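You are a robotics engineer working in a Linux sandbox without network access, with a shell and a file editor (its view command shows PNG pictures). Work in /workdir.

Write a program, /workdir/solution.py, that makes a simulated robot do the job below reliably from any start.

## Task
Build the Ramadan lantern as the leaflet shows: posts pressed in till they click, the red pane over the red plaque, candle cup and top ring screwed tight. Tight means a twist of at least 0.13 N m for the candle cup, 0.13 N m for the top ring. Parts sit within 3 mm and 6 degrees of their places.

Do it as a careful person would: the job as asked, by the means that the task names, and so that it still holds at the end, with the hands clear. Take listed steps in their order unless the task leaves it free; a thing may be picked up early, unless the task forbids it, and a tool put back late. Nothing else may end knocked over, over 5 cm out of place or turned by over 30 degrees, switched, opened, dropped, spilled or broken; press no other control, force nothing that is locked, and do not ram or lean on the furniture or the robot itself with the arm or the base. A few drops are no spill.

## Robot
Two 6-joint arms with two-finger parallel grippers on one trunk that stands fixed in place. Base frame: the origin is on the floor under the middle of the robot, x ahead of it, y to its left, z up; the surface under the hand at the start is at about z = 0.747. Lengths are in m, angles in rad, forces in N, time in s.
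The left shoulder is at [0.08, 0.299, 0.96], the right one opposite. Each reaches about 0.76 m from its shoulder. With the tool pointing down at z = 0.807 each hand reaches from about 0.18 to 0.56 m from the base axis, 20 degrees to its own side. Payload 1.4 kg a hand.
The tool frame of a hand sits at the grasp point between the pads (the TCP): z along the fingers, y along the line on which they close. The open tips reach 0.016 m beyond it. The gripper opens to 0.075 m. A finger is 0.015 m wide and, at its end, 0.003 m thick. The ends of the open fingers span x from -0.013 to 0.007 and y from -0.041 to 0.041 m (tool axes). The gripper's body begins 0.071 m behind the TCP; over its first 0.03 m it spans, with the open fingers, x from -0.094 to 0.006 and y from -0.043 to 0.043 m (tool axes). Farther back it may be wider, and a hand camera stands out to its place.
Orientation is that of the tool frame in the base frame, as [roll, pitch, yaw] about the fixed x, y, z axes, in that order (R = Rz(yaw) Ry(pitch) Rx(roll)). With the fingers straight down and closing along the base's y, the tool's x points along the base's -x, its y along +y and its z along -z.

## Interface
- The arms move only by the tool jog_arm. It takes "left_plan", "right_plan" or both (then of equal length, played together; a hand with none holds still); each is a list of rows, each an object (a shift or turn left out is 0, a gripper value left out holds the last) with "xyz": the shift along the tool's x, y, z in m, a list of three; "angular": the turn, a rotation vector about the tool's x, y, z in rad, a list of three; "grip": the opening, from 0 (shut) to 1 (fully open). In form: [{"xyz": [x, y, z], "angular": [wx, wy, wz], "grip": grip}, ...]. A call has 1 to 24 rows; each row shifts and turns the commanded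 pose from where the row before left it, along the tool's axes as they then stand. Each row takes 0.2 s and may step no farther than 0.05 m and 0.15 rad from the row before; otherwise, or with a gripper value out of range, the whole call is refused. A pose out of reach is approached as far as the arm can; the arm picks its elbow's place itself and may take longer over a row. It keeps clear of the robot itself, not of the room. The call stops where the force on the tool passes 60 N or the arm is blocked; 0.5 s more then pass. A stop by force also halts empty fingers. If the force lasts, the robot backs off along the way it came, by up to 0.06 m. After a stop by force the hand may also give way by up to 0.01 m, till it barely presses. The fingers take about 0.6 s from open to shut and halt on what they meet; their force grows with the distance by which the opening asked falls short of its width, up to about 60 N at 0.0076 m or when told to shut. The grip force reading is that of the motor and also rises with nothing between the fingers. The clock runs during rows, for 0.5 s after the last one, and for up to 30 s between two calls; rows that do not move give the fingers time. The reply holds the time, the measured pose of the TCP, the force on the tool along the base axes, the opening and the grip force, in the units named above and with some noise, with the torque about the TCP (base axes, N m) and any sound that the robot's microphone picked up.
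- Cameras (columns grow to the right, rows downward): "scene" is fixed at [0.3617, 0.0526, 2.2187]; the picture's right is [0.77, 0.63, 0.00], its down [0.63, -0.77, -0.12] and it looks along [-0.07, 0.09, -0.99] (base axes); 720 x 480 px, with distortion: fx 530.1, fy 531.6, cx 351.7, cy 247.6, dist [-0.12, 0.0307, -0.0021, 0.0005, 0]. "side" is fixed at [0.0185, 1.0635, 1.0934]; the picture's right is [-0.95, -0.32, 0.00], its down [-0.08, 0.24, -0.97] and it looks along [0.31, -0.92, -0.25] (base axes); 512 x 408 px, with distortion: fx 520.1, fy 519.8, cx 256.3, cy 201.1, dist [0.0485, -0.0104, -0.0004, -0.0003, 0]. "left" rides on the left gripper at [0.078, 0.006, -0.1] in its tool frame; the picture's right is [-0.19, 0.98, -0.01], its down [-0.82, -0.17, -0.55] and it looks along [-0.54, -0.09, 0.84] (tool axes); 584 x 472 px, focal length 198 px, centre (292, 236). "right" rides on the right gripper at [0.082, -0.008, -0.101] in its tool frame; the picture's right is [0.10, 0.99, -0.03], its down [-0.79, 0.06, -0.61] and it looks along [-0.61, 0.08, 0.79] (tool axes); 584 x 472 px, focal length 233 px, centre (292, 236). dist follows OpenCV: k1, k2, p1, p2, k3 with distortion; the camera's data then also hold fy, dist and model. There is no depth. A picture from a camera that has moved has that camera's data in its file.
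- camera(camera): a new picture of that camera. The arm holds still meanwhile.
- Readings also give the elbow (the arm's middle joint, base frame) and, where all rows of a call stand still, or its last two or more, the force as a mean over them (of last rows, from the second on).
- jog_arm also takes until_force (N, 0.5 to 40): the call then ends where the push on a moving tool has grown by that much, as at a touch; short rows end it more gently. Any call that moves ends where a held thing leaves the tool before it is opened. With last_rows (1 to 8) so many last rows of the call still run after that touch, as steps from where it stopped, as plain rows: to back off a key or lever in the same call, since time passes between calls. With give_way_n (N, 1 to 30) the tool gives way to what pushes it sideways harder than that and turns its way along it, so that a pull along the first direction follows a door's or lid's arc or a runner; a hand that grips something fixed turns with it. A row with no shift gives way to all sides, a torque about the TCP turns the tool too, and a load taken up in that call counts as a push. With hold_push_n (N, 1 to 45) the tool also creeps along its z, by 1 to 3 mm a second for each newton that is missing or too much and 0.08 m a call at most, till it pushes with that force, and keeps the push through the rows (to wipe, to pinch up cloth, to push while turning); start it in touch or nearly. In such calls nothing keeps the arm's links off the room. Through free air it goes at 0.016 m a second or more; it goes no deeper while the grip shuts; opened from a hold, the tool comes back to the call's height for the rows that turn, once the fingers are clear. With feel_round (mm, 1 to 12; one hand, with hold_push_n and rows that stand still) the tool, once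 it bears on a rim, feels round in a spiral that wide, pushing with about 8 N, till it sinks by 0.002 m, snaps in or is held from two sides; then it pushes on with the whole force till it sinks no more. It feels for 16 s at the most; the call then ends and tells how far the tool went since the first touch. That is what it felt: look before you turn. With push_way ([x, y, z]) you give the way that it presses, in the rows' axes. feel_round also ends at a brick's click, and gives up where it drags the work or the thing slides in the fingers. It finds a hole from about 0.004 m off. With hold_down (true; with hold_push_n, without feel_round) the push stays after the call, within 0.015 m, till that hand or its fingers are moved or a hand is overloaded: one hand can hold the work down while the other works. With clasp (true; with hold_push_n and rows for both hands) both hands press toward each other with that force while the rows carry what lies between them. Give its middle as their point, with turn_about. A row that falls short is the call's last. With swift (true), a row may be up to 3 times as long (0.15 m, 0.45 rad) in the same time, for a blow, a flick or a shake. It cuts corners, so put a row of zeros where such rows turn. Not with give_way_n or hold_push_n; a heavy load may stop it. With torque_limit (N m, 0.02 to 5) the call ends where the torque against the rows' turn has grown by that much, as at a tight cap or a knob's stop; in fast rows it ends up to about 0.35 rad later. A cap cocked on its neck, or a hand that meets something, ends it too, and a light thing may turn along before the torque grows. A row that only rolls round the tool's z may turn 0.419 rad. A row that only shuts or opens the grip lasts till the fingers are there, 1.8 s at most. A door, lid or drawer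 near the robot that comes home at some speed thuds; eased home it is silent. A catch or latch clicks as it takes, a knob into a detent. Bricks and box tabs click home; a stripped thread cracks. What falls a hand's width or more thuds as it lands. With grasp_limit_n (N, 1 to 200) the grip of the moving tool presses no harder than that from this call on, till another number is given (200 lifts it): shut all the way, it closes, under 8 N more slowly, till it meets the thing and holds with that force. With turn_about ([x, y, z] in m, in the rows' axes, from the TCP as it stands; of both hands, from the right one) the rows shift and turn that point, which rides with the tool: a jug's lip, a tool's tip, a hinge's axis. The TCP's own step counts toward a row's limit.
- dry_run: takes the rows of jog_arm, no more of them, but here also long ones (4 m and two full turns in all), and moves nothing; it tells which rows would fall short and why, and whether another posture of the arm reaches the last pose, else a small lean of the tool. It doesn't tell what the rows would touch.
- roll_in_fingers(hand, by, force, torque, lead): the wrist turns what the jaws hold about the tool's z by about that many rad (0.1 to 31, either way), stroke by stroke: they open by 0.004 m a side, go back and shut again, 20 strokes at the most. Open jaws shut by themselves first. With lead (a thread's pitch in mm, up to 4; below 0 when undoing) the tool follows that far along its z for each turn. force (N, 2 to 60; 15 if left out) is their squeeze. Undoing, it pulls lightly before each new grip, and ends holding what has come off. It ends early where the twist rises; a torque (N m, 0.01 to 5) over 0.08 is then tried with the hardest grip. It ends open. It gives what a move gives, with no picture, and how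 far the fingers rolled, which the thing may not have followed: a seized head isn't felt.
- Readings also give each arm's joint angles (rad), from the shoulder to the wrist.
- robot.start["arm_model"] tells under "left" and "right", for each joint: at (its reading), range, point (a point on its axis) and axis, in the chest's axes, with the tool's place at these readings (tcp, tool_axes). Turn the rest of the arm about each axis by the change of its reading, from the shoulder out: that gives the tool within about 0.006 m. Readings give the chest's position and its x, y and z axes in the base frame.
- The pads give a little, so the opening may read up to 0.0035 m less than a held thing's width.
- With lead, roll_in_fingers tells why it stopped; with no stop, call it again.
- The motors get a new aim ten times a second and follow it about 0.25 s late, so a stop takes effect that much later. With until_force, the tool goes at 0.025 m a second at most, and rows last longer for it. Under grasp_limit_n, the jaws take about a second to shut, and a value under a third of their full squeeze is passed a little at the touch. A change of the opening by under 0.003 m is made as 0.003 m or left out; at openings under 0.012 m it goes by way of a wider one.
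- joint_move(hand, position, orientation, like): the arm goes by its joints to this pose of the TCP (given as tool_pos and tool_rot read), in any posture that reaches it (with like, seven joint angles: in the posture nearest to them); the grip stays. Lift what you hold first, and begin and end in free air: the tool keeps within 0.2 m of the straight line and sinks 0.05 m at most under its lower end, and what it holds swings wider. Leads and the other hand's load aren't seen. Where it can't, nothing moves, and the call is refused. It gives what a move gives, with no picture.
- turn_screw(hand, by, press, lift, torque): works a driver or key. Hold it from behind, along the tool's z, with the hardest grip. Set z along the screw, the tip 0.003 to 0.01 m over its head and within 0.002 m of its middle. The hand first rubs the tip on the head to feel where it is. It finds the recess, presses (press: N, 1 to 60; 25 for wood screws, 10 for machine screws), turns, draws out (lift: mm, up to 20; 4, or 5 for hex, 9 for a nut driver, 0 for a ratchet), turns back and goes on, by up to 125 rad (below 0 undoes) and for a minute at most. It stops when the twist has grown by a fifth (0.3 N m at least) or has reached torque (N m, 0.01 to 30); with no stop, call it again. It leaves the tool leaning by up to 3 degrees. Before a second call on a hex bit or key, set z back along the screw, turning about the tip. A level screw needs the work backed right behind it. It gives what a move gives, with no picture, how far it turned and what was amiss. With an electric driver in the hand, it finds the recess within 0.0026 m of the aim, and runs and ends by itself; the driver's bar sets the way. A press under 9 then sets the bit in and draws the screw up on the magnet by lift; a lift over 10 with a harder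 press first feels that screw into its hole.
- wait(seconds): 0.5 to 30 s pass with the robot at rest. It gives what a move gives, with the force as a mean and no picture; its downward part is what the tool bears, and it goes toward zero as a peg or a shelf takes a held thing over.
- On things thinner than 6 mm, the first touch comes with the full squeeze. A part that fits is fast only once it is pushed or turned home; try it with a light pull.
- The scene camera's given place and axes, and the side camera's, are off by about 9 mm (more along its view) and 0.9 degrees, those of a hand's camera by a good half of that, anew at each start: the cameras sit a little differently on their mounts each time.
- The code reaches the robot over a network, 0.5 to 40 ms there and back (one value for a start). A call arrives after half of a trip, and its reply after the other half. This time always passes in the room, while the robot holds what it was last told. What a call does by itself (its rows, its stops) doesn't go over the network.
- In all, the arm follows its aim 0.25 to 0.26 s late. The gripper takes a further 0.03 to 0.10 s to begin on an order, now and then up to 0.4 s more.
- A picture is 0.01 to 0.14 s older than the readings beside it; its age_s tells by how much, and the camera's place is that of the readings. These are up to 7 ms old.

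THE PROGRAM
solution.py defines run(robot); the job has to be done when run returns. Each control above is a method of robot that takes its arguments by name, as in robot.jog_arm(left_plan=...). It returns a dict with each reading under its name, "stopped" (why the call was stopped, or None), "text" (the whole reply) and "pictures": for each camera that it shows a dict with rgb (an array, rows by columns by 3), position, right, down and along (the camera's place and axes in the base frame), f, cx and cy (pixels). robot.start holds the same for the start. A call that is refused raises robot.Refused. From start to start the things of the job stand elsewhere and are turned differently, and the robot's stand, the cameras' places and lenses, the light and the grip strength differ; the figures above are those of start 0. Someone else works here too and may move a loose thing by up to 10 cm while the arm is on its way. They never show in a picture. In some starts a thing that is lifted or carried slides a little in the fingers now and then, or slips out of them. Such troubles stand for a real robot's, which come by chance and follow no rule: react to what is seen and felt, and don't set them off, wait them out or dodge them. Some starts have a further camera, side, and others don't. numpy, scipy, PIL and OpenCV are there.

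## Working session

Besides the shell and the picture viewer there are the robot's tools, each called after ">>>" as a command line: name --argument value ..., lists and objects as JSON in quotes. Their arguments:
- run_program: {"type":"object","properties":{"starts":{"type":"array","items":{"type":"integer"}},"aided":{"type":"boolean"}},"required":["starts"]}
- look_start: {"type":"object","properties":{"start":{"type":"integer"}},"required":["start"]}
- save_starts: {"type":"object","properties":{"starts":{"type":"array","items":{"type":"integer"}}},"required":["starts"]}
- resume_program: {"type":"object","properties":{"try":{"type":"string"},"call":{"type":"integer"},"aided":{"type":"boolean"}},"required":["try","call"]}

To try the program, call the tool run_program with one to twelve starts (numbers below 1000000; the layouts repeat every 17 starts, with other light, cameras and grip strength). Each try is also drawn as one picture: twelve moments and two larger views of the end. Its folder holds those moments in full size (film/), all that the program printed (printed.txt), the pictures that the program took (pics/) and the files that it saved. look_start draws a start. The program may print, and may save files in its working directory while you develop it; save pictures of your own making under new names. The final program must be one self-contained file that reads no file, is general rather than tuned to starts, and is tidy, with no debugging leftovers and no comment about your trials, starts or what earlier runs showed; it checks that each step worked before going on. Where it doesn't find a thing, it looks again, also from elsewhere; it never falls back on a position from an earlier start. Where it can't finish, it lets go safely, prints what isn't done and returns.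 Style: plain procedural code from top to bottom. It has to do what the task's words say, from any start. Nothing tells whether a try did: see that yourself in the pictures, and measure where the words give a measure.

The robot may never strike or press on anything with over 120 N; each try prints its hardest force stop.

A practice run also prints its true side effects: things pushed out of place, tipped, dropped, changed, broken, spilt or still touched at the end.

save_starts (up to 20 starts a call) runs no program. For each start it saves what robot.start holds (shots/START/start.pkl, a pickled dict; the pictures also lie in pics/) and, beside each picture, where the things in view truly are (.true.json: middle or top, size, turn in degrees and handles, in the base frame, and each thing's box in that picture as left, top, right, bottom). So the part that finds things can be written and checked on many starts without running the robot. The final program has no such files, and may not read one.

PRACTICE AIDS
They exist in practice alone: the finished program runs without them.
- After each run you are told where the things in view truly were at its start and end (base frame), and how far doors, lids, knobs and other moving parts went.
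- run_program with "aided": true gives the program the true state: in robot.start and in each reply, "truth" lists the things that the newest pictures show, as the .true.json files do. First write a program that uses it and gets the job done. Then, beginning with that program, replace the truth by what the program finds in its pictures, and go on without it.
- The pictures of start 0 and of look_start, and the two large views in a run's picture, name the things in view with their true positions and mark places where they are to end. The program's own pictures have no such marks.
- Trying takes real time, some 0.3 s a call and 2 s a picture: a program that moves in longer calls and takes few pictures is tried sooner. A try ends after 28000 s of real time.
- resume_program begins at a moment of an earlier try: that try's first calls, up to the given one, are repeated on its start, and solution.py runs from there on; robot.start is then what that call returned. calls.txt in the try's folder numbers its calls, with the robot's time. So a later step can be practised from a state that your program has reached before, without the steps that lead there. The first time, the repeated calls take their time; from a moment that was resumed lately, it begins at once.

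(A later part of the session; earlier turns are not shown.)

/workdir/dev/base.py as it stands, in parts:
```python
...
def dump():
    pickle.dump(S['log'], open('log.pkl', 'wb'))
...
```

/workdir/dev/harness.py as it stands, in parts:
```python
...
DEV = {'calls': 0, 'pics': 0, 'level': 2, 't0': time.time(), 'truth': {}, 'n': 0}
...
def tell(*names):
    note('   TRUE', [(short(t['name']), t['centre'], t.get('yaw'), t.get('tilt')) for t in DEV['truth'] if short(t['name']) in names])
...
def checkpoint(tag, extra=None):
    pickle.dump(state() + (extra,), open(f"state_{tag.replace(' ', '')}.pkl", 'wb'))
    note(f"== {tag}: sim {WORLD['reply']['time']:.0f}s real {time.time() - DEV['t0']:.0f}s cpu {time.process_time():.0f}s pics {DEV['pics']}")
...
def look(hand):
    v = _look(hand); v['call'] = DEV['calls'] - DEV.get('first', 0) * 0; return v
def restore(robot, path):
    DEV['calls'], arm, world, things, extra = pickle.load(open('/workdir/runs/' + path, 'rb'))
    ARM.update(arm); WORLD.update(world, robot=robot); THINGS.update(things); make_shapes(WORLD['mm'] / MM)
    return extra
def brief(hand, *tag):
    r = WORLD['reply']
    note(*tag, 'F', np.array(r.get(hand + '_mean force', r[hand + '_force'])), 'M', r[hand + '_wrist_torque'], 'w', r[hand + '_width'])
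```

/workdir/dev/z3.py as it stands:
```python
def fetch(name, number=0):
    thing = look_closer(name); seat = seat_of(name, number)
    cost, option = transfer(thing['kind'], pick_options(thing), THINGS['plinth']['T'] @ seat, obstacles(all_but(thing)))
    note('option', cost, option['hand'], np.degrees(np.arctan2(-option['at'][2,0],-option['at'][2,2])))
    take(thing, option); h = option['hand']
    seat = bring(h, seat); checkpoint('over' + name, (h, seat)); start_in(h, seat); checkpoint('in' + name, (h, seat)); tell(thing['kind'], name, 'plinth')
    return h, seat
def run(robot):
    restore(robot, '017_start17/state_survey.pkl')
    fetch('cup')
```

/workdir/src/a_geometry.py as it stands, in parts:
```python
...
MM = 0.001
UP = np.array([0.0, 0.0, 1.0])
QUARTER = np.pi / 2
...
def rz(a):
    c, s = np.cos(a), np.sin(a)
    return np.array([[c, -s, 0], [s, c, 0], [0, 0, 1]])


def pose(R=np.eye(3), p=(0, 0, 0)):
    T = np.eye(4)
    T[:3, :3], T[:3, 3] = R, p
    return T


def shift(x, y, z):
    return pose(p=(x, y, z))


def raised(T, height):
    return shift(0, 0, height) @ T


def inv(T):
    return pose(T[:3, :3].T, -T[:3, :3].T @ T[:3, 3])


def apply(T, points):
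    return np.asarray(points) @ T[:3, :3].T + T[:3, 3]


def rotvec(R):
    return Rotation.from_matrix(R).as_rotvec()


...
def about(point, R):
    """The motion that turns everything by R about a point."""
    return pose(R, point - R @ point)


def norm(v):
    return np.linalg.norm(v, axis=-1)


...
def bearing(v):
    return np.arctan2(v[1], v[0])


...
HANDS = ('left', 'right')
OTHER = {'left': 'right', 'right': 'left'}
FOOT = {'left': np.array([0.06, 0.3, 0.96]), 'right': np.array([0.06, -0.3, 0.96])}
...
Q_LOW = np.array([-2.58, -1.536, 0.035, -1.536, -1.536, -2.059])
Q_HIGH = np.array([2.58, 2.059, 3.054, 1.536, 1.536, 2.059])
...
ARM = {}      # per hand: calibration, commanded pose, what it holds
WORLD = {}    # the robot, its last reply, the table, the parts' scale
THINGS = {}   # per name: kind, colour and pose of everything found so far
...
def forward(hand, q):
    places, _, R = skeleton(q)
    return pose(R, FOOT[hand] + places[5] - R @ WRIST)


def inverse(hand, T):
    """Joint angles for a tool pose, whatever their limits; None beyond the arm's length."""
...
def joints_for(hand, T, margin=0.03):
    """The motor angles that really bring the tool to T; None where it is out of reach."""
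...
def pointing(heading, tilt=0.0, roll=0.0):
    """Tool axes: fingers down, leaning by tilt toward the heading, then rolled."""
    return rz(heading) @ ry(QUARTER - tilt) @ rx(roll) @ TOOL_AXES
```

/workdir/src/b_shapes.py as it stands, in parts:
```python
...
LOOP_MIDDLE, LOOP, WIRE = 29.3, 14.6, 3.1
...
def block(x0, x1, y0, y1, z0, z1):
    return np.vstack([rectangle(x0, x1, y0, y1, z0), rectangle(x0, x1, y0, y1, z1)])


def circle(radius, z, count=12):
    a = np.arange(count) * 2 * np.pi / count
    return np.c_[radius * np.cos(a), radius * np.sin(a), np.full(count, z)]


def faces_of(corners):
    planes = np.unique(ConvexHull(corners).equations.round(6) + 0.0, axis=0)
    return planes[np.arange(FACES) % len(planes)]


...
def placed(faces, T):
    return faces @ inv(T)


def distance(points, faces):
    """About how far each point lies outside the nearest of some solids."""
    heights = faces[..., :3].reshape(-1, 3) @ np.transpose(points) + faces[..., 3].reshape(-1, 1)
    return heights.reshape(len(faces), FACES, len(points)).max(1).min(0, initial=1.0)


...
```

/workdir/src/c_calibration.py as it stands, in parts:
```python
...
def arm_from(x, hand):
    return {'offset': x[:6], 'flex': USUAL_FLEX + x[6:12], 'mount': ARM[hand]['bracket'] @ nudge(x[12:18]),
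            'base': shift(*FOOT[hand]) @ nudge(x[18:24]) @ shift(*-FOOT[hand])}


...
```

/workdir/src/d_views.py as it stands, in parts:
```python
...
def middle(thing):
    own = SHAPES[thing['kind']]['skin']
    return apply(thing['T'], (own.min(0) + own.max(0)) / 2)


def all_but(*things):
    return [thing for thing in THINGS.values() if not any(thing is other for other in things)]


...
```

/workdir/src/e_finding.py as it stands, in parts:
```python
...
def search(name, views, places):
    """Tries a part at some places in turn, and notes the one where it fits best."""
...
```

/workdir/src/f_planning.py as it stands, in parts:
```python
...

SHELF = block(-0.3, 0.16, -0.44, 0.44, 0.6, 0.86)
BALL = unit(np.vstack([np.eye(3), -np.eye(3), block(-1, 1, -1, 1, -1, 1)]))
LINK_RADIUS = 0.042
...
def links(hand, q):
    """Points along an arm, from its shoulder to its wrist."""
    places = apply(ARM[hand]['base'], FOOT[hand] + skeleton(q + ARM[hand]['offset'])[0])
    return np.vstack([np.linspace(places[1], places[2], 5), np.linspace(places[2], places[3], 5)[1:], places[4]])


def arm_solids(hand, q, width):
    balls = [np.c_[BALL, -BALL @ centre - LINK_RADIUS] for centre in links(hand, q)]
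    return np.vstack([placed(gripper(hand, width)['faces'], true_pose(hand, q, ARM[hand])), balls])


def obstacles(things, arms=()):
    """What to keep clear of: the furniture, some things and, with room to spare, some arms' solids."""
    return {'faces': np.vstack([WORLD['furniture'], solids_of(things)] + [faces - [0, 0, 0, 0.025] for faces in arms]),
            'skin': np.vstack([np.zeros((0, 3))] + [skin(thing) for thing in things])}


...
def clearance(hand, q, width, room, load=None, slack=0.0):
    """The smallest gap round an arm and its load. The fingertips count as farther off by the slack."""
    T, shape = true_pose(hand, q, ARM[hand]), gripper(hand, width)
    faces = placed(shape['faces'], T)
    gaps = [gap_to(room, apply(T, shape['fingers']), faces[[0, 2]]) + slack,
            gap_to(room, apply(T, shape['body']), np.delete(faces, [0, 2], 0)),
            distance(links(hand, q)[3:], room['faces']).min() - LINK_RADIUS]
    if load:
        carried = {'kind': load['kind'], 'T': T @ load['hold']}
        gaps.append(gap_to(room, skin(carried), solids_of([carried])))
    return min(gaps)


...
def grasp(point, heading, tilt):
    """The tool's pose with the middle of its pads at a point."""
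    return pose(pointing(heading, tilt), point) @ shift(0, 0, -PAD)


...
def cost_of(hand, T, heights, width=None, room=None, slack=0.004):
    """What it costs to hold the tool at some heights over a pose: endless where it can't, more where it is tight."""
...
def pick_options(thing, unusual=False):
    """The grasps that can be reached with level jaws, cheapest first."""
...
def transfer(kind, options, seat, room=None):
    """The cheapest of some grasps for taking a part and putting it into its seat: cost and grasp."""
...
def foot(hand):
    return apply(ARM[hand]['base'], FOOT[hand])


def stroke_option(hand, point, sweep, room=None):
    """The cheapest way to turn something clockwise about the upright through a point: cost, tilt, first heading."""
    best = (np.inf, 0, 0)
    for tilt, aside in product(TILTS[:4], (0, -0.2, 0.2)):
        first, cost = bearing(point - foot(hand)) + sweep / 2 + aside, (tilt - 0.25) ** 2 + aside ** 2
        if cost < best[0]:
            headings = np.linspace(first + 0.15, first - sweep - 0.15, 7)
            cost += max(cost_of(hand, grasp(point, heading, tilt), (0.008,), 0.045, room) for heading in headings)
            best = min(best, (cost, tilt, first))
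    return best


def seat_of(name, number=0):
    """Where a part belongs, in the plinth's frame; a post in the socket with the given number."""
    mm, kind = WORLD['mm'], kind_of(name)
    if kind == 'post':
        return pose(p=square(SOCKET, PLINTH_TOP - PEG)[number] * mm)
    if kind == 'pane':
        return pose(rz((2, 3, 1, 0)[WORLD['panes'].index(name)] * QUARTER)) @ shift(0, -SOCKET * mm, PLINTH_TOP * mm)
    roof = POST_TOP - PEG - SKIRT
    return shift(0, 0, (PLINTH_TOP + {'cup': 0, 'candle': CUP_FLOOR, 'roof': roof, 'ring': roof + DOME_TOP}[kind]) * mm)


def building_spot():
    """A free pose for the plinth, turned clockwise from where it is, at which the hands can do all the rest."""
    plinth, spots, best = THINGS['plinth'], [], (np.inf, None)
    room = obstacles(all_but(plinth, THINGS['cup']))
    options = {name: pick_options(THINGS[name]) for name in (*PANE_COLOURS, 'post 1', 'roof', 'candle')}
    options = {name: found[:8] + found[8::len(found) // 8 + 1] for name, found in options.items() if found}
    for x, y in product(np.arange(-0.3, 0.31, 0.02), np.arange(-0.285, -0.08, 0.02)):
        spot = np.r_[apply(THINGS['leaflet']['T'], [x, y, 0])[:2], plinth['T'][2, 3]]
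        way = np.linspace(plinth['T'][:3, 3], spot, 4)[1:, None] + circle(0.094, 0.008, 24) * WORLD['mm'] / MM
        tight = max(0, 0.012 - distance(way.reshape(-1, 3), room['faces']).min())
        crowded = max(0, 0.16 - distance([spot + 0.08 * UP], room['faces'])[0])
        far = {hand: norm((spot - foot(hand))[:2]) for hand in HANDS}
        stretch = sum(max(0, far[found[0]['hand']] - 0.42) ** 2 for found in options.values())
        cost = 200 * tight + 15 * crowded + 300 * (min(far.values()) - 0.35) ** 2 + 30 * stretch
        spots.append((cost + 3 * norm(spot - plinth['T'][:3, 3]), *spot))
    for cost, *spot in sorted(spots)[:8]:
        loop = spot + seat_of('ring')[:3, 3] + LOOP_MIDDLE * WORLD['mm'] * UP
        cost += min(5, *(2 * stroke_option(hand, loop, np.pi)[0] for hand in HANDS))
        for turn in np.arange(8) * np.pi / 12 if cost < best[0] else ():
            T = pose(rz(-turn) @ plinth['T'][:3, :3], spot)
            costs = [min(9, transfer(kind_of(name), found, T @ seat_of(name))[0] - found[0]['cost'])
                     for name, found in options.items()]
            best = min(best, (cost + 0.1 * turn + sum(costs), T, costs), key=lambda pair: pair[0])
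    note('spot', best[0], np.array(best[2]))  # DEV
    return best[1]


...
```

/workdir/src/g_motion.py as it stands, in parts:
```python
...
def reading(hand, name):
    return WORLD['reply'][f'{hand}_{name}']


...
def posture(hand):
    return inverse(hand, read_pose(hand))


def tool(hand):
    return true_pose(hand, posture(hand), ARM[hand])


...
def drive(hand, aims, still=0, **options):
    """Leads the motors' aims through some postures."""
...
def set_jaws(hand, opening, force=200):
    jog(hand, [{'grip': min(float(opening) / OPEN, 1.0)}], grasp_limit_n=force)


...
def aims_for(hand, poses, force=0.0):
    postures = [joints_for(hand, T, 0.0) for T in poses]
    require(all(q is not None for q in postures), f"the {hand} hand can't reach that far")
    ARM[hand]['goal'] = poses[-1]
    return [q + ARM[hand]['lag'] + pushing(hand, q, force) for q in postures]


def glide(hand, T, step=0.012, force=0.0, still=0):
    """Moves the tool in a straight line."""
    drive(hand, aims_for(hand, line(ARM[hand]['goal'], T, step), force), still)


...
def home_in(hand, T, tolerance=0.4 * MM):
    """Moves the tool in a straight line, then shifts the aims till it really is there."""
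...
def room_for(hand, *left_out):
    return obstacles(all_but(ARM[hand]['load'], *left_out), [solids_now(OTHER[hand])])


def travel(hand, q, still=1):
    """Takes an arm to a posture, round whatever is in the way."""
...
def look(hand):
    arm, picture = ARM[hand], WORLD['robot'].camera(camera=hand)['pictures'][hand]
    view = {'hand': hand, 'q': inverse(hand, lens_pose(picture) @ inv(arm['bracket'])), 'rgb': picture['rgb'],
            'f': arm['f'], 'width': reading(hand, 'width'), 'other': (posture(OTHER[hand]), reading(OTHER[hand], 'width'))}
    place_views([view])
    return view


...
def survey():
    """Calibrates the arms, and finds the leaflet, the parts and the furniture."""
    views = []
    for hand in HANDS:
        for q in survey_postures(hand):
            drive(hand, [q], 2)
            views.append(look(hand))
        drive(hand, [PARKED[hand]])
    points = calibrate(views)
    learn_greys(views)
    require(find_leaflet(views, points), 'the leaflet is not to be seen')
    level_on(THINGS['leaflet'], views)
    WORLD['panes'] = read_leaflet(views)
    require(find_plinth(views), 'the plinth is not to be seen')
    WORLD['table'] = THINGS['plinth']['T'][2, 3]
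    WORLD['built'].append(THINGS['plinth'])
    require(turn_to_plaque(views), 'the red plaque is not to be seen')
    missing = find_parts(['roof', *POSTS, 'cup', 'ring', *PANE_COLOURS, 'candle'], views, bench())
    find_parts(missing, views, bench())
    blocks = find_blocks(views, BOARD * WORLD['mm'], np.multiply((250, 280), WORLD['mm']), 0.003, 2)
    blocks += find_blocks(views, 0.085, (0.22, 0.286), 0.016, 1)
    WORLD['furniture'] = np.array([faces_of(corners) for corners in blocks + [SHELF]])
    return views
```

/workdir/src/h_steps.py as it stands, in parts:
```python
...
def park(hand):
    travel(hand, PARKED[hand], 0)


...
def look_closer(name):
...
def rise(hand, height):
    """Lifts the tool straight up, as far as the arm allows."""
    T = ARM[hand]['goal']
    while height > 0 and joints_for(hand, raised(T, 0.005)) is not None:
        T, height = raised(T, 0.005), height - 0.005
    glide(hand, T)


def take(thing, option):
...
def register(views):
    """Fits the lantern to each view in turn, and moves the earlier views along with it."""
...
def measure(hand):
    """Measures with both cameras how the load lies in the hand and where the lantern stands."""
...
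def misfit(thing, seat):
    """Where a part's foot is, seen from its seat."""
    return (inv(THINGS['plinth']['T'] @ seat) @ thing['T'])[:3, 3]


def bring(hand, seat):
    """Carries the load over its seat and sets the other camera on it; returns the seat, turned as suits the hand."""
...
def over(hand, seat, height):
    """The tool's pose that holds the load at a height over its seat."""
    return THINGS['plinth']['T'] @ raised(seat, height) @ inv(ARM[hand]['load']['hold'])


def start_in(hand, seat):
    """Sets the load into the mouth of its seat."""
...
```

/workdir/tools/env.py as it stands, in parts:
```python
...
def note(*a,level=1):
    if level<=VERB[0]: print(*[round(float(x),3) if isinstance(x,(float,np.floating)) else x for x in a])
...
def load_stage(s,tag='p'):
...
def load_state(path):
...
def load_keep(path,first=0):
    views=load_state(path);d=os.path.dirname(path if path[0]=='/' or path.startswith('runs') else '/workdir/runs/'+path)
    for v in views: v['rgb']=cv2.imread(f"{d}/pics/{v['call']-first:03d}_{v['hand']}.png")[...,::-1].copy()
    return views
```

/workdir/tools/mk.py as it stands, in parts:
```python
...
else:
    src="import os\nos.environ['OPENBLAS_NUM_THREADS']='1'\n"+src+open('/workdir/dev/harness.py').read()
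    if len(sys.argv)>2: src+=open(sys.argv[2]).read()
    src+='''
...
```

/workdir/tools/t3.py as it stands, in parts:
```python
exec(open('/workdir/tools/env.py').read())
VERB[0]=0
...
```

View /workdir/runs/019_start17/film.png

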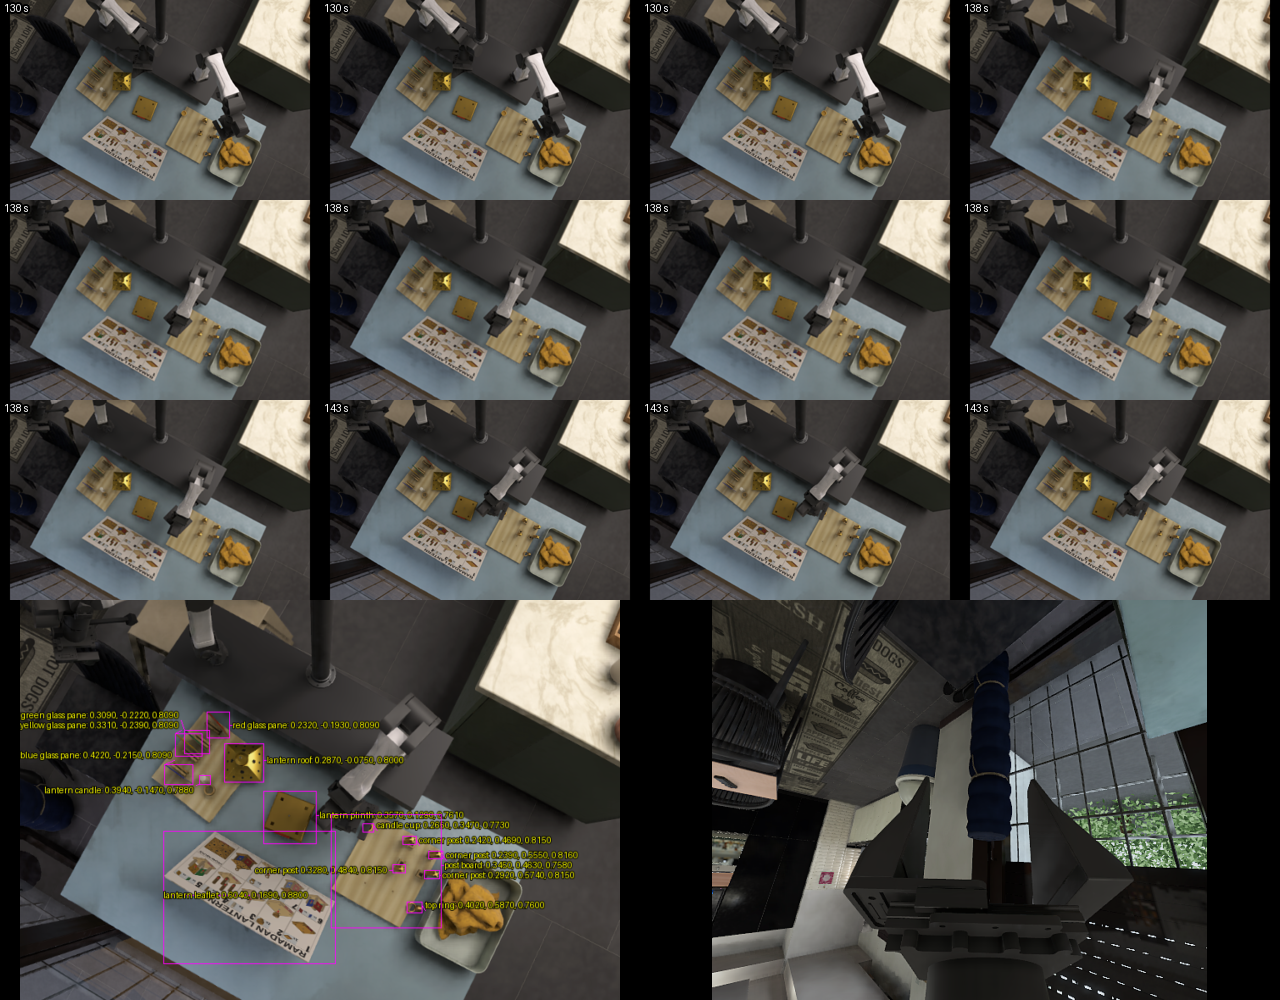

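```bash
cd /workdir && df -h . | tail -1 && python3 - <<'EOF'
p='/workdir/dev/harness.py';s=open(p).read()
s=s.replace("v['call'] = DEV['calls'] - DEV.get('first', 0) * 0","v['pic'] = DEV['pics'] - 1");open(p,'w').write(s)
p='/workdir/tools/env.py';s=open(p).read()
s=s.replace("""    for v in views: v['rgb']=cv2.imread(f"{d}/pics/{v['call']-first:03d}_{v['hand']}.png")[...,::-1].copy()""","""    F=sorted((f for f in glob.glob(d+'/pics/*.png') if '/000_' not in f),key=lambda f:int(os.path.basename(f).split('_')[0]))
    for v in views: v['rgb']=cv2.imread(F[v['pic']])[...,::-1].copy()""");open(p,'w').write(s)
EOF
cat > dev/z4.py <<'EOF'
import re
def run(robot):
    restore(robot, '017_start17/state_survey.pkl'); DEV['level'] = 0
    rng = np.random.default_rng(1); out = []
    def probe(h, n, low, high, tag):
        while n:
            q = rng.uniform(Q_LOW + 0.1, Q_HIGH - 0.1); T = forward(h, q)
            if q[2] < 0.6 or abs(q[0]) > 2 or T[2, 2] > 0.1 or np.any(T[:3, 3] < low) or np.any(T[:3, 3] > high) or norm(inverse(h, T) - q) > 0.01: continue
            qs = np.linspace(ARM[h]['aim'], q, 25); ps = [forward(h, a) for a in qs]; D = [inv(a) @ b for a, b in zip(ps, ps[1:])]
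            r = robot.dry_run(**{h + '_plan': [{'xyz': d[:3, 3].tolist(), 'angular': rotvec(d[:3, :3]).tolist()} for d in D]})
            out.append((tag, h, qs, posture(OTHER[h]), r['text'])); n -= 1
    probe('left', 150, [0.0, -0.1, 0.76], [0.24, 0.55, 1.0], 'body')
    probe('right', 50, [0.0, -0.55, 0.76], [0.24, 0.1, 1.0], 'body')
    travel('right', joints_for('right', pose(pointing(0.8, 0.4), [0.35, 0.0, 0.95])))
    probe('left', 100, [0.25, -0.1, 0.85], [0.45, 0.1, 1.1], 'arm')
    pickle.dump(out, open('dry.pkl', 'wb'))
EOF
python3 tools/mk.py dev dev/z4.py
```

```text
/dev/vda        252G  3.2G   79G   4% /
```

>>> resume_program --try "017_start17" --call 88

```text
start 17: the program ran to its end; ended at 152 s after 301 calls; force stops 0; side effects: none; picture: runs/020_start17/film.png
truly, at the start (base frame, m): lantern plinth middle [0.357, 0.129, 0.761], turned 100.0 degrees; lantern candle middle [0.394, -0.147, 0.788], turned -9.0 degrees; red glass pane middle [0.232, -0.193, 0.809], turned -107.0 degrees; blue glass pane middle [0.422, -0.215, 0.809], turned 86.0 degrees; yellow glass pane middle [0.331, -0.239, 0.809], turned 83.0 degrees; green glass pane middle [0.309, -0.222, 0.809], turned -100.0 degrees; lantern roof middle [0.287, -0.075, 0.8], turned 28.0 degrees; candle cup middle [0.265, 0.347, 0.773], turned -63.0 degrees; corner post middle [0.239, 0.555, 0.816], turned -89.0 degrees; corner post middle [0.242, 0.469, 0.815], turned -99.0 degrees; corner post middle [0.292, 0.574, 0.815], turned 98.0 degrees; corner post middle [0.328, 0.484, 0.815], turned 78.0 degrees; top ring middle [0.402, 0.587, 0.76], turned 19.0 degrees; post board middle [0.345, 0.463, 0.758], turned -89.0 degrees; pane board middle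 [0.355, -0.173, 0.762], turned -97.0 degrees; lantern leaflet middle [0.604, 0.169, 0.88], turned -89.0 degrees
truly, at the end (base frame, m): lantern plinth middle [0.357, 0.129, 0.761], turned 100.0 degrees; lantern candle middle [0.394, -0.147, 0.788], turned -9.0 degrees; red glass pane middle [0.232, -0.193, 0.809], turned -107.0 degrees; blue glass pane middle [0.422, -0.215, 0.809], turned 86.0 degrees; yellow glass pane middle [0.331, -0.239, 0.809], turned 83.0 degrees; green glass pane middle [0.309, -0.222, 0.809], turned -100.0 degrees; lantern roof middle [0.287, -0.075, 0.8], turned 28.0 degrees; candle cup middle [0.265, 0.347, 0.773], turned -63.0 degrees; corner post middle [0.239, 0.555, 0.816], turned -89.0 degrees; corner post middle [0.242, 0.469, 0.815], turned -99.0 degrees; corner post middle [0.292, 0.574, 0.815], turned 98.0 degrees; corner post middle [0.328, 0.484, 0.815], turned 78.0 degrees; top ring middle [0.402, 0.587, 0.76], turned 19.0 degrees; pane board middle [0.355, -0.173, 0.762], turned -97.0 degrees; lantern leaflet middle [0.604, 0.169, 0.88], turned -89.0 degrees; post board middle [0.345, 0.463, 0.758], turned -89.0 degrees
```

```bash
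cd /workdir && cat > /tmp/dry.py <<'EOF'
exec(open('/workdir/tools/env.py').read())
import re,collections
load_state('017_start17/state_survey.pkl')
for h in HANDS: ARM[h].update(arm_from(np.zeros(24),h),flex=np.zeros(6))
out=pickle.load(open(sorted(glob.glob('runs/*/dry.pkl'))[-1],'rb'))
print(collections.Counter(re.sub(r'.*\(row \d+: ([^;]*);.*',r'\1',o[4]) for o in out))
WORLD['table']=0
parts={'shelf':SHELF,'fl':np.vstack([circle(0.05,-0.1),circle(0.05,0.04)])+FOOT['left'],'fr':np.vstack([circle(0.05,-0.1),circle(0.05,0.04)])+FOOT['right']}
res=[]
for tag,h,qs,qo,text in out:
    m=re.search(r'\(row (\d+): ([^;]*);',text)
    if not m: continue
    k=int(m[1]);g={}
    for n,f in [(n,faces_of(c)[None]) for n,c in parts.items()]+[('arm',arm_solids(OTHER[h],qo,0.075))]:
        room={'faces':f-[0,0,0,0.03],'skin':np.zeros((0,3))}
        g[n]=[clearance(h,qs[j],0.075,room)+0.03 for j in (k-1,k)]
    n=min(g,key=lambda n:g[n][1]);res.append((n,m[2][-14:],round(g[n][1]*1000),round(g[n][0]*1000),h,qs[k]))
for key in sorted({r[:2] for r in res}):
    R=[r for r in res if r[:2]==key]
    print(key,len(R),'fail at',sorted(r[2] for r in R)[::-1][:30],'ok at',sorted(r[3] for r in R)[:10])
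for r in sorted(res,key=lambda r:-r[2])[:14]: print(r[:5],r[5],forward(r[4],r[5])[:3,3],(forward(r[4],r[5])@ARM[r[4]]['bracket'])[:3,3])
EOF
python3 /tmp/dry.py
```

```text
Counter({"the arm would meet the robot's body": 144, 'every row is in reach': 103, 'the arm would meet the other arm': 53})
('arm', ' the other arm') 53 fail at [24, 17, 11, 10, 8, 8, 7, 3, 3, 2, 0, 0, -3, -4, -4, -4, -5, -5, -7, -9, -9, -9, -9, -11, -11, -12, -12, -12, -12, -12] ok at [-26, -22, -21, -20, -18, -15, -13, -13, -13, -13]
('fl', "e robot's body") 25 fail at [37, 28, 18, 10, 8, 5, 4, 4, 3, 3, 2, -1, -2, -2, -2, -3, -4, -5, -6, -7, -7, -8, -9, -11, -12] ok at [-9, -6, -3, -3, -3, -3, -1, 1, 3, 4]
('fr', "e robot's body") 7 fail at [17, 13, 12, 6, 6, 4, -2] ok at [1, 5, 15, 16, 16, 21, 30]
('shelf', "e robot's body") 112 fail at [70, 39, 19, 9, 7, 5, 4, 4, 3, 3, 3, 2, 2, 0, 0, 0, -1, -1, -2, -2, -2, -3, -3, -3, -4, -4, -4, -4, -4, -4] ok at [-21, -18, -18, -17, -14, -13, -12, -12, -12, -12]
('shelf', "e robot's body", 70, 70, 'left') [-1.48 -0.33  2.28  0.61  0.37 -1.64] [ 0.11 -0.02  0.97] [-0.01  0.01  1.03]
('shelf', "e robot's body", 39, 46, 'left') [-1.52 -0.31  2.45  0.36  0.57 -1.52] [ 0.13 -0.01  0.94] [-0.    0.02  0.96]
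('fl', "e robot's body", 37, 42, 'left') [ 0.63 -0.39  2.38  1.29  0.12 -0.16] [0.13 0.36 0.93] [0.08 0.31 1.04]
('fl', "e robot's body", 28, 40, 'left') [ 1.27 -0.22  2.35  1.39 -0.57 -0.06] [0.17 0.35 0.96] [0.1  0.33 1.07]
('arm', ' the other arm', 24, 38, 'left') [-0.3   0.23  1.42  0.74 -0.6  -0.78] [0.44 0.06 1.09] [0.32 0.11 1.13]
('shelf', "e robot's body", 19, 30, 'right') [ 1.04 -0.38  2.46  1.15  0.13 -0.54] [ 0.12 -0.21  0.9 ] [ 0.14 -0.29  1.  ]
('fl', "e robot's body", 18, 29, 'left') [-0.5  -0.63  2.38  1.36  0.54 -0.52] [0.17 0.32 0.96] [0.05 0.29 1.03]
('fr', "e robot's body", 17, 30, 'right') [-1.36 -0.14  2.33  1.42 -0.29  0.29] [ 0.04 -0.38  0.94] [ 0.07 -0.34  1.06]
('arm', ' the other arm', 17, 17, 'left') [-0.66  0.19  1.76  0.37  1.05  1.17] [0.47 0.19 1.09] [0.36 0.21 1.16]
('fr', "e robot's body", 13, 21, 'right') [-1.51 -0.42  2.46  1.24  0.13 -1.35] [ 0.05 -0.42  0.9 ] [-0.05 -0.43  0.99]
('fr', "e robot's body", 12, 16, 'right') [-0.8  -0.74  2.68  0.45 -0.69  0.1 ] [ 0.13 -0.52  0.94] [ 0.09 -0.39  0.95]
('arm', ' the other arm', 11, 30, 'left') [-0.57  0.6   1.12  1.11  0.76  0.58] [0.5  0.17 1.02] [0.4  0.2  1.11]
('fl', "e robot's body", 10, 17, 'left') [ 0.48 -0.52  2.84  0.73  1.32  0.41] [0.05 0.48 0.96] [0.03 0.37 1.03]
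('arm', ' the other arm', 10, 12, 'left') [-0.59  0.24  2.18  0.06  0.61  0.93] [0.45 0.19 0.9 ] [0.36 0.25 0.98]
```

```bash
cd /workdir && python3 - <<'EOF'
p='/workdir/src/f_planning.py';s=open(p).read()
s=s.replace("SHELF = block(-0.3, 0.16, -0.44, 0.44, 0.6, 0.86)\n","""TRUNK = np.array([faces_of(block(-0.3, 0.16, -0.44, 0.44, 0.6, 0.86)), faces_of(block(-0.1, 0, -0.04, 0.04, 0.8, 1.6))]
                 + [faces_of(np.vstack([circle(0.055, -0.1), circle(0.055, 0.09)]) + FOOT[hand]) for hand in HANDS])
""")
s=s.replace("""            distance(links(hand, q)[3:], room['faces']).min() - LINK_RADIUS]
""","""            distance(links(hand, q)[3:], room['faces']).min() - LINK_RADIUS,
            distance(apply(forward(hand, q), np.vstack(shape['solids'])), TRUNK).min()]
""");open(p,'w').write(s)
p='/workdir/src/g_motion.py';s=open(p).read()
s=s.replace("""    WORLD['furniture'] = np.array([faces_of(corners) for corners in blocks + [SHELF]])
""","""    trunk = pose(rz(bearing(foot('left') - foot('right')) - QUARTER), foot('left')) @ shift(*-FOOT['left'])
    WORLD['furniture'] = np.array([*placed(TRUNK, trunk), *map(faces_of, blocks)])
""");open(p,'w').write(s)
p='/workdir/dev/z3.py';s=open(p).read()
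s=s.replace("    fetch('cup')","""    trunk = pose(rz(bearing(foot('left') - foot('right')) - QUARTER), foot('left')) @ shift(*-FOOT['left'])
    WORLD['furniture'] = np.array([*placed(TRUNK, trunk), *WORLD['furniture'][:-1]])
    fetch('cup')""");open(p,'w').write(s)
EOF
python3 tools/mk.py dev dev/z3.py
```

```text
(no output)
```

>>> resume_program --try "017_start17" --call 88 --aided true

```text
start 17: the program ran to its end; ended at 179 s after 29 calls; force stops 0; side effects: fn cup is still touched; picture: runs/021_start17/film.png
truly, at the start (base frame, m): lantern plinth middle [0.357, 0.129, 0.761], turned 100.0 degrees; lantern candle middle [0.394, -0.147, 0.788], turned -9.0 degrees; red glass pane middle [0.232, -0.193, 0.809], turned -107.0 degrees; blue glass pane middle [0.422, -0.215, 0.809], turned 86.0 degrees; yellow glass pane middle [0.331, -0.239, 0.809], turned 83.0 degrees; green glass pane middle [0.309, -0.222, 0.809], turned -100.0 degrees; lantern roof middle [0.287, -0.075, 0.8], turned 28.0 degrees; candle cup middle [0.265, 0.347, 0.773], turned -63.0 degrees; corner post middle [0.239, 0.555, 0.816], turned -89.0 degrees; corner post middle [0.242, 0.469, 0.815], turned -99.0 degrees; corner post middle [0.292, 0.574, 0.815], turned 98.0 degrees; corner post middle [0.328, 0.484, 0.815], turned 78.0 degrees; top ring middle [0.402, 0.587, 0.76], turned 19.0 degrees; post board middle [0.345, 0.463, 0.758], turned -89.0 degrees; pane board middle [0.355, -0.173, 0.762], turned -97.0 degrees; lantern leaflet middle [0.604, 0.169, 0.88], turned -89.0 degrees
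truly, at the end (base frame, m): lantern plinth middle [0.356, 0.129, 0.762], turned 99.0 degrees; lantern candle middle [0.394, -0.147, 0.788], turned -9.0 degrees; red glass pane middle [0.232, -0.193, 0.809], turned -107.0 degrees; blue glass pane middle [0.422, -0.215, 0.809], turned 86.0 degrees; yellow glass pane middle [0.331, -0.239, 0.809], turned 83.0 degrees; green glass pane middle [0.309, -0.222, 0.809], turned -100.0 degrees; lantern roof middle [0.287, -0.075, 0.8], turned 28.0 degrees; candle cup middle [0.355, 0.129, 0.787], turned -172.0 degrees; corner post middle [0.239, 0.555, 0.816], turned -89.0 degrees; corner post middle [0.242, 0.469, 0.815], turned -99.0 degrees; corner post middle [0.292, 0.574, 0.815], turned 98.0 degrees; corner post middle [0.328, 0.484, 0.815], turned 78.0 degrees; top ring middle [0.402, 0.587, 0.76], turned 19.0 degrees; lantern leaflet middle [0.604, 0.169, 0.88], turned -89.0 degrees; pane board middle [0.355, -0.173, 0.762], turned -97.0 degrees; post board middle [0.345, 0.463, 0.758], turned -89.0 degrees
#95 closer cup 1.112 [-0.3  -0.26  1.31] [-0.14 -0.13 -1.29]
#95 option 0.004 left 15.0
#99 pregrasp 0.777 0.6 [ 0.36  0.01 -0.64]
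#102 gripped 0.03 F [-0.42 -0.16  1.89] M [0.02, -0.03, 0.0] w 0.029
#107 == overcup: sim 174s real 42s cpu 3s pics 5
#109    lantern right 0.918 [ 1.06  0.49 -0.18] [-0.06 -0.04 -0.03]
#109    lantern left 0.861 [-0.66 -0.81 -0.26] [ 0.08 -0.14  0.03]
#109    held 0.766 [-0.83  0.3   0.03] [ 0.2   0.49 -0.  ]
#113    lantern right 0.909 [0.73 0.88 0.23] [-0.1   0.07 -0.1 ]
#113    lantern left 0.844 [-1.08 -1.56 -0.25] [ 0.16 -0.13  0.03]
#113    held 0.772 [-0.5   0.18 -0.17] [ 0.26 -0.17  0.  ]
#113    at [ 0.01 -1.07  4.21]
#115    tap [ 0.39  0.32 -4.57] F [0.7 1.1 2.4] M [-0.23, 0.28, 0.02] w 0.029
#117    lantern right 0.909 [0.71 1.26 1.05] [-0.14 -0.26 -0.03]
#117    lantern left 0.872 [-0.74 -1.34 -0.64] [ 0.25 -0.25 -0.03]
#117    held 0.702 [-0.28 -0.01  0.08] [ 0.2   0.88 -0.01]
#117    seen [-0.07  0.11 -4.89]
#117 == incup: sim 179s real 53s cpu 4s pics 11
#117    TRUE [('plinth', [0.356, 0.129, 0.762], 99.0, 1), ('cup', [0.355, 0.129, 0.787], -172.0, 1)]
#117 == end: sim 179s real 53s cpu 4s pics 11
```

```bash
cd /workdir && python3 - <<'EOF'
p='/workdir/src/f_planning.py';s=open(p).read()
a=s.index("def stroke_option");b=s.index("def seat_of")
s=s[:a]+'''def stroke_option(hand, point, room=None):
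    """The best clockwise stroke about the upright through a point: worth, tilt, first and last heading."""
    best = (0, 0, 0, 0)
    for tilt in (0.25, 0.45, 0, 0.65, 0.85, -0.25):
        first, headings = None, bearing(point - foot(hand)) + np.linspace(1.8, -1.8, 19)
        for heading in headings if best[0] < 3.4 - abs(tilt - 0.25) else ():
            if cost_of(hand, grasp(point, heading, tilt), (0.006,), 0.048, room) < 2:
                first = heading if first is None else first
                best = max(best, (first - heading - abs(tilt - 0.25), tilt, first, heading))
            else:
                first = None
    return best


'''+s[b:]
s=s.replace("cost += min(5, *(2 * stroke_option(hand, loop, np.pi)[0] for hand in HANDS))","cost += (3.6 - max(stroke_option(hand, loop)[0] for hand in HANDS)) ** 2 / 2")
open(p,'w').write(s)
EOF
cat > /tmp/so.py <<'EOF'
exec(open('/workdir/tools/env.py').read())
for s in (0,2,7,8,9,10,11,12):
    views,th,P=load_stage(s,'d');mm=WORLD['mm']
    for h in HANDS:
        z=WORLD['table']+seat_of('ring')[2,3]+LOOP_MIDDLE*mm
        o=[stroke_option(h,np.r_[foot(h)[:2]+[r,0],z]) for r in (0.26,0.3,0.34,0.38,0.42,0.46,0.5)]
        c=[stroke_option(h,np.r_[foot(h)[:2]+[r,0],WORLD['table']+0.043]) for r in (0.22,0.26,0.3,0.48,0.52,0.56,0.6)]
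        print(s,h[0],'ring',' '.join(f"{a[2]-a[3]:.1f}/{a[1]:.2f}" for a in o),' cup',' '.join(f"{a[2]-a[3]:.1f}/{a[1]:.2f}" for a in c))
EOF
python3 /tmp/so.py
```

```text
0 l ring 3.6/0.25 3.6/0.25 3.6/0.25 3.6/0.25 3.2/0.25 2.4/0.45 2.4/0.65  cup 3.6/0.25 3.6/0.25 3.6/0.25 3.6/0.25 3.2/0.25 2.4/0.65 2.0/0.85
0 r ring 3.6/0.25 3.6/0.25 3.6/0.25 3.2/0.25 2.8/0.45 2.4/0.45 2.4/0.85  cup 3.6/0.25 3.6/0.25 3.6/0.25 3.6/0.25 3.2/0.25 2.4/0.65 2.0/0.85
2 l ring 3.6/0.25 3.6/0.25 3.2/0.25 2.8/0.25 2.2/0.25 2.4/0.65 2.4/0.85  cup 3.6/0.25 3.6/0.25 3.6/0.25 3.6/0.25 3.6/0.25 2.4/0.65 2.0/0.85
2 r ring 3.6/0.25 3.6/0.25 3.6/0.25 3.2/0.25 2.8/0.65 2.4/0.65 2.4/0.85  cup 3.6/0.25 3.6/0.25 3.6/0.25 3.6/0.25 3.6/0.25 2.4/0.65 2.0/0.85
7 l ring 3.6/0.25 3.6/0.25 3.2/0.25 2.8/0.25 2.4/0.45 2.4/0.65 2.4/0.85  cup 3.6/0.25 3.6/0.25 3.6/0.25 3.6/0.25 3.6/0.25 2.4/0.65 2.0/0.85
7 r ring 3.6/0.25 3.6/0.25 3.2/0.25 2.8/0.25 2.4/0.25 2.4/0.65 2.4/0.85  cup 3.6/0.25 3.6/0.25 3.6/0.25 3.6/0.25 3.6/0.25 2.4/0.65 2.0/0.85
8 l ring 3.2/0.25 3.2/0.25 2.8/0.25 2.8/0.45 2.4/0.45 2.4/0.65 2.0/0.65  cup 3.6/0.25 3.6/0.25 3.6/0.25 3.6/0.25 3.2/0.25 2.4/0.65 2.0/0.85
8 r ring 3.6/0.25 3.6/0.25 3.2/0.25 2.8/0.25 2.4/0.45 2.4/0.65 2.4/0.85  cup 3.6/0.25 3.6/0.25 3.6/0.25 3.6/0.25 3.2/0.25 2.4/0.65 2.0/0.85
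9 l ring 3.2/0.25 3.2/0.25 3.2/0.25 2.8/0.25 2.4/0.45 2.4/0.65 2.4/0.85  cup 3.6/0.25 3.6/0.25 3.6/0.25 3.6/0.25 3.2/0.25 2.4/0.65 2.0/0.85
9 r ring 3.6/0.25 3.6/0.25 3.2/0.25 2.8/0.25 2.4/0.25 2.4/0.65 2.4/0.85  cup 3.6/0.25 3.6/0.25 3.6/0.25 3.6/0.25 3.2/0.25 2.4/0.65 2.0/0.85
10 l ring 3.2/0.25 3.2/0.25 2.8/0.25 2.8/0.45 2.4/0.45 2.4/0.65 2.0/0.65  cup 3.6/0.25 3.6/0.25 3.6/0.25 3.6/0.25 3.2/0.25 2.4/0.65 2.0/0.85
10 r ring 3.6/0.25 3.6/0.25 3.2/0.25 2.8/0.25 2.4/0.45 2.4/0.65 2.4/0.85  cup 3.6/0.25 3.6/0.25 3.6/0.25 3.6/0.25 3.2/0.25 2.4/0.65 2.0/0.85
11 l ring 3.6/0.25 3.2/0.25 3.2/0.25 2.8/0.25 2.4/0.45 2.4/0.65 2.0/0.65  cup 3.6/0.25 3.6/0.25 3.6/0.25 3.6/0.25 3.2/0.25 2.4/0.65 2.0/0.85
11 r ring 3.2/0.25 3.2/0.25 3.2/0.25 2.8/0.25 2.4/0.45 2.4/0.65 2.0/0.65  cup 3.6/0.25 3.6/0.25 3.6/0.25 3.6/0.25 3.2/0.25 2.4/0.65 2.0/0.85
12 l ring 3.6/0.25 3.6/0.25 3.6/0.25 3.2/0.25 2.8/0.25 2.4/0.45 2.4/0.85  cup 3.6/0.25 3.6/0.25 3.6/0.25 3.6/0.25 3.2/0.25 2.4/0.85 2.0/0.85
12 r ring 3.6/0.25 3.6/0.25 3.2/0.25 2.8/0.25 2.4/0.45 2.4/0.65 2.4/0.85  cup 3.6/0.25 3.6/0.25 3.6/0.25 3.6/0.25 2.8/0.25 2.4/0.85 2.0/0.85
```

```bash
cd /workdir && cat > dev/z5.py <<'EOF'
def twist(hand, point, angle, force, step=0.12):
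    start = ARM[hand]['goal']
    turns = np.linspace(0, -angle, int(abs(angle) / step) + 2)[1:]
    drive(hand, aims_for(hand, [about(point, rz(turn)) @ start for turn in turns], force))
def yawlag(h): return 1000 * rotvec((tool(h) @ inv(ARM[h]['goal']))[:3, :3])[2]
def run(robot):
    h, seat = restore(robot, '021_start17/state_incup.pkl'); thing = THINGS['cup']; mm = WORLD['mm']; plinth = THINGS['plinth']
    DEV['level'] = 1
    twist(h, middle(thing), 0.6, 3); brief(h, 'first')
    glide(h, ARM[h]['goal']); set_jaws(h, 0.045); ARM[h]['load'] = None; WORLD['built'].append(thing)
    thing['T'] = plinth['T'] @ raised(seat, misfit(thing, seat)[2])
    rise(h, 0.035); park(OTHER[h])
    for n in range(14):
        point = apply(thing['T'], 23 * mm * UP)
        _, tilt, first, last = stroke_option(h, point, room_for(h, thing))
        if n == 0: travel(h, joints_for(h, raised(grasp(point, first, tilt), 0.03)))
        else: twist(h, point, last - first, 0)
        y0 = bearing(plinth['T'][:, 0]); register([look(h)])
        point = apply(thing['T'], 23 * mm * UP)
        home_in(h, grasp(point, first, tilt), 0.7 * MM); set_jaws(h, 0)
        checkpoint(f'stroke{n}', (h, seat, point)); tell('cup', 'plinth')
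        out = []
        for k in range(7):
            twist(h, point, (first - last) / 7, 3); out.append((reading(h, 'wrist_torque')[2], round(yawlag(h)), reading(h, 'force')[2]))
        note(n, out)
        glide(h, ARM[h]['goal']); set_jaws(h, 0.045)
        thing['T'] = raised(thing['T'], -0.0005)
        if sorted(o[0] for o in out)[-2] > 0.13: break
EOF
python3 tools/mk.py dev dev/z5.py
```

```text
(no output)
```

>>> resume_program --try "021_start17" --call 117 --aided true

```text
start 17: the program ran to its end; ended at 367 s after 123 calls; force stops 0; side effects: the hand isn't clear of fn plinth; picture: runs/022_start17/film.png
truly, at the start (base frame, m): lantern plinth middle [0.357, 0.129, 0.761], turned 100.0 degrees; lantern candle middle [0.394, -0.147, 0.788], turned -9.0 degrees; red glass pane middle [0.232, -0.193, 0.809], turned -107.0 degrees; blue glass pane middle [0.422, -0.215, 0.809], turned 86.0 degrees; yellow glass pane middle [0.331, -0.239, 0.809], turned 83.0 degrees; green glass pane middle [0.309, -0.222, 0.809], turned -100.0 degrees; lantern roof middle [0.287, -0.075, 0.8], turned 28.0 degrees; candle cup middle [0.265, 0.347, 0.773], turned -63.0 degrees; corner post middle [0.239, 0.555, 0.816], turned -89.0 degrees; corner post middle [0.242, 0.469, 0.815], turned -99.0 degrees; corner post middle [0.292, 0.574, 0.815], turned 98.0 degrees; corner post middle [0.328, 0.484, 0.815], turned 78.0 degrees; top ring middle [0.402, 0.587, 0.76], turned 19.0 degrees; post board middle [0.345, 0.463, 0.758], turned -89.0 degrees; pane board middle [0.355, -0.173, 0.762], turned -97.0 degrees; lantern leaflet middle [0.604, 0.169, 0.88], turned -89.0 degrees
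truly, at the end (base frame, m): lantern plinth middle [0.359, 0.138, 0.761], turned -18.0 degrees; lantern candle middle [0.394, -0.147, 0.788], turned -9.0 degrees; red glass pane middle [0.232, -0.193, 0.809], turned -107.0 degrees; blue glass pane middle [0.422, -0.215, 0.809], turned 86.0 degrees; yellow glass pane middle [0.331, -0.239, 0.809], turned 83.0 degrees; green glass pane middle [0.309, -0.222, 0.809], turned -100.0 degrees; lantern roof middle [0.287, -0.075, 0.8], turned 28.0 degrees; candle cup middle [0.36, 0.139, 0.782], turned -23.0 degrees; corner post middle [0.239, 0.555, 0.816], turned -89.0 degrees; corner post middle [0.242, 0.469, 0.815], turned -99.0 degrees; corner post middle [0.292, 0.574, 0.815], turned 98.0 degrees; corner post middle [0.328, 0.484, 0.815], turned 78.0 degrees; top ring middle [0.402, 0.587, 0.76], turned 19.0 degrees; lantern leaflet middle [0.604, 0.169, 0.88], turned -89.0 degrees; pane board middle [0.355, -0.173, 0.762], turned -97.0 degrees; post board middle [0.345, 0.463, 0.758], turned -89.0 degrees
#118 first F [-0.8  2.9  6.3] M [-0.32, 0.17, 0.04] w 0.029
#126 == stroke0: sim 196s real 64s cpu 1s pics 1
#126    TRUE [('plinth', [0.357, 0.129, 0.761], 99.0, 0), ('cup', [0.356, 0.129, 0.786], 154.0, 0)]
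#133 0 [(0.04, 4, 6.6), (0.05, 6, 6.5), (0.1, 6, 3.6), (0.07, 6, 5.9), (0.06, 8, -0.3), (0.06, 7, 1.8), (0.06, 9, 2.0)]
#142 == stroke1: sim 219s real 103s cpu 1s pics 2
#142    TRUE [('plinth', [0.356, 0.128, 0.761], 99.0, 0), ('cup', [0.355, 0.128, 0.786], -52.0, 0)]
#149 1 [(0.1, 10, 3.6), (0.06, 13, 2.3), (0.08, 9, 1.8), (0.06, 5, 3.4), (0.12, 4, 1.0), (0.11, 6, 1.0), (0.04, 7, 2.2)]
#156 == stroke2: sim 241s real 137s cpu 2s pics 3
#156    TRUE [('plinth', [0.357, 0.129, 0.761], 98.0, 0), ('cup', [0.356, 0.129, 0.785], 101.0, 0)]
#163 2 [(0.07, 12, 6.8), (0.07, 8, 3.9), (0.07, 12, 4.0), (0.09, 8, 2.0), (0.08, 5, 1.2), (0.04, 5, 4.2), (0.08, 3, 2.5)]
#170 == stroke3: sim 263s real 167s cpu 2s pics 4
#170    TRUE [('plinth', [0.358, 0.131, 0.761], 96.0, 0), ('cup', [0.357, 0.131, 0.784], -105.0, 0)]
#177 3 [(0.08, 15, 5.1), (0.04, 3, 6.1), (0.05, 10, 3.2), (0.09, 4, 4.2), (0.08, 2, 4.3), (0.04, 8, 1.4), (0.06, 6, 1.1)]
#185 == stroke4: sim 285s real 198s cpu 2s pics 5
#185    TRUE [('plinth', [0.358, 0.131, 0.761], 96.0, 0), ('cup', [0.357, 0.131, 0.784], 50.0, 0)]
#192 4 [(0.07, 15, 5.4), (0.01, 12, 1.5), (0.1, 13, 2.3), (0.09, 10, 3.7), (0.0, 6, 4.3), (0.08, 5, 1.5), (0.02, 3, 2.3)]
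#199 == stroke5: sim 307s real 234s cpu 2s pics 6
#199    TRUE [('plinth', [0.359, 0.133, 0.761], 94.0, 0), ('cup', [0.358, 0.133, 0.783], -157.0, 0)]
#206 5 [(0.06, 11, 6.1), (0.06, 8, 5.8), (0.07, 8, 3.0), (0.11, 9, 5.5), (0.03, 10, -0.3), (0.06, 9, 2.0), (0.07, 10, 1.7)]
#215 == stroke6: sim 331s real 267s cpu 3s pics 7
#215    TRUE [('plinth', [0.359, 0.133, 0.761], 94.0, 0), ('cup', [0.358, 0.133, 0.783], -4.0, 0)]
#222 6 [(0.01, 16, 6.0), (0.01, 10, 6.2), (0.07, 13, 5.3), (0.09, 11, 3.6), (0.1, 12, 0.1), (0.04, 8, 4.0), (0.03, 9, 1.7)]
#231 == stroke7: sim 355s real 300s cpu 3s pics 8
#231    TRUE [('plinth', [0.359, 0.133, 0.761], 94.0, 0), ('cup', [0.358, 0.133, 0.782], 150.0, 0)]
#238 7 [(0.06, 6, 1.0), (0.25, 24, 2.9), (0.56, 57, 1.8), (0.36, 31, -0.3), (0.08, 23, -0.3), (0.19, 16, 0.5), (0.18, 15, -0.3)]
#240 == end: sim 367s real 324s cpu 3s pics 8
```

```bash
cd /workdir && cat > dev/z6.py <<'EOF'
def twist(hand, point, angle, force, step=0.12):
    start = ARM[hand]['goal']
    turns = np.linspace(0, -angle, int(abs(angle) / step) + 2)[1:]
    drive(hand, aims_for(hand, [about(point, rz(turn)) @ start for turn in turns], force))
def yawlag(h): return 1000 * rotvec((tool(h) @ inv(ARM[h]['goal']))[:3, :3])[2]
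def fetch(name, number=0):
    thing = look_closer(name); seat = seat_of(name, number)
    cost, option = transfer(thing['kind'], pick_options(thing), THINGS['plinth']['T'] @ seat, obstacles(all_but(thing)))
    note('option', cost, option['hand'], np.degrees(np.arctan2(-option['at'][2,0],-option['at'][2,2])))
    take(thing, option); h = option['hand']
    seat = bring(h, seat); checkpoint('over' + name, (h, seat)); start_in(h, seat); checkpoint('in' + name, (h, seat)); tell(thing['kind'], name, 'plinth')
    return h, seat
def run(robot):
    restore(robot, '022_start17/state_end.pkl'); thing = THINGS['cup']; mm = WORLD['mm']; plinth = THINGS['plinth']; h = 'left'
    M = about(plinth['T'][:3, 3], rz(np.radians(-112))); 
    for t in WORLD['built']: t['T'] = shift(0, 0.005, 0) @ M @ t['T']
    rise(h, 0.1); register([look(h)]); register([look(h)])
    thing['T'] = plinth['T'] @ seat_of('cup')
    for name in ('post 1', 'candle'):
        h, seat = fetch(name); thing = THINGS[name]
        for z in (4, 2, 0):
            glide(h, over(h, seat, z * MM), MM, still=2); brief(h, z, misfit(thing, seat) * 1000)
        for f in (3, 6, 10, 15, 20, 25, 30, 35, 40, 0) if name == 'post 1' else (3, 6, 0):
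            glide(h, over(h, seat, 0), force=f, still=2); brief(h, 'push', f, misfit(thing, seat) * 1000, (ARM[h]['aim'] - posture(h)) * 1000)
        measure(h); note('seen', misfit(thing, seat) * 1000)
        set_jaws(h, 0.03); ARM[h]['load'] = None; WORLD['built'].append(thing); rise(h, 0.05); look(h); tell('post', 'plinth', 'candle', 'cup'); park(OTHER[h])
        checkpoint(name)
EOF
python3 tools/mk.py dev dev/z6.py
```

```text
(no output)
```

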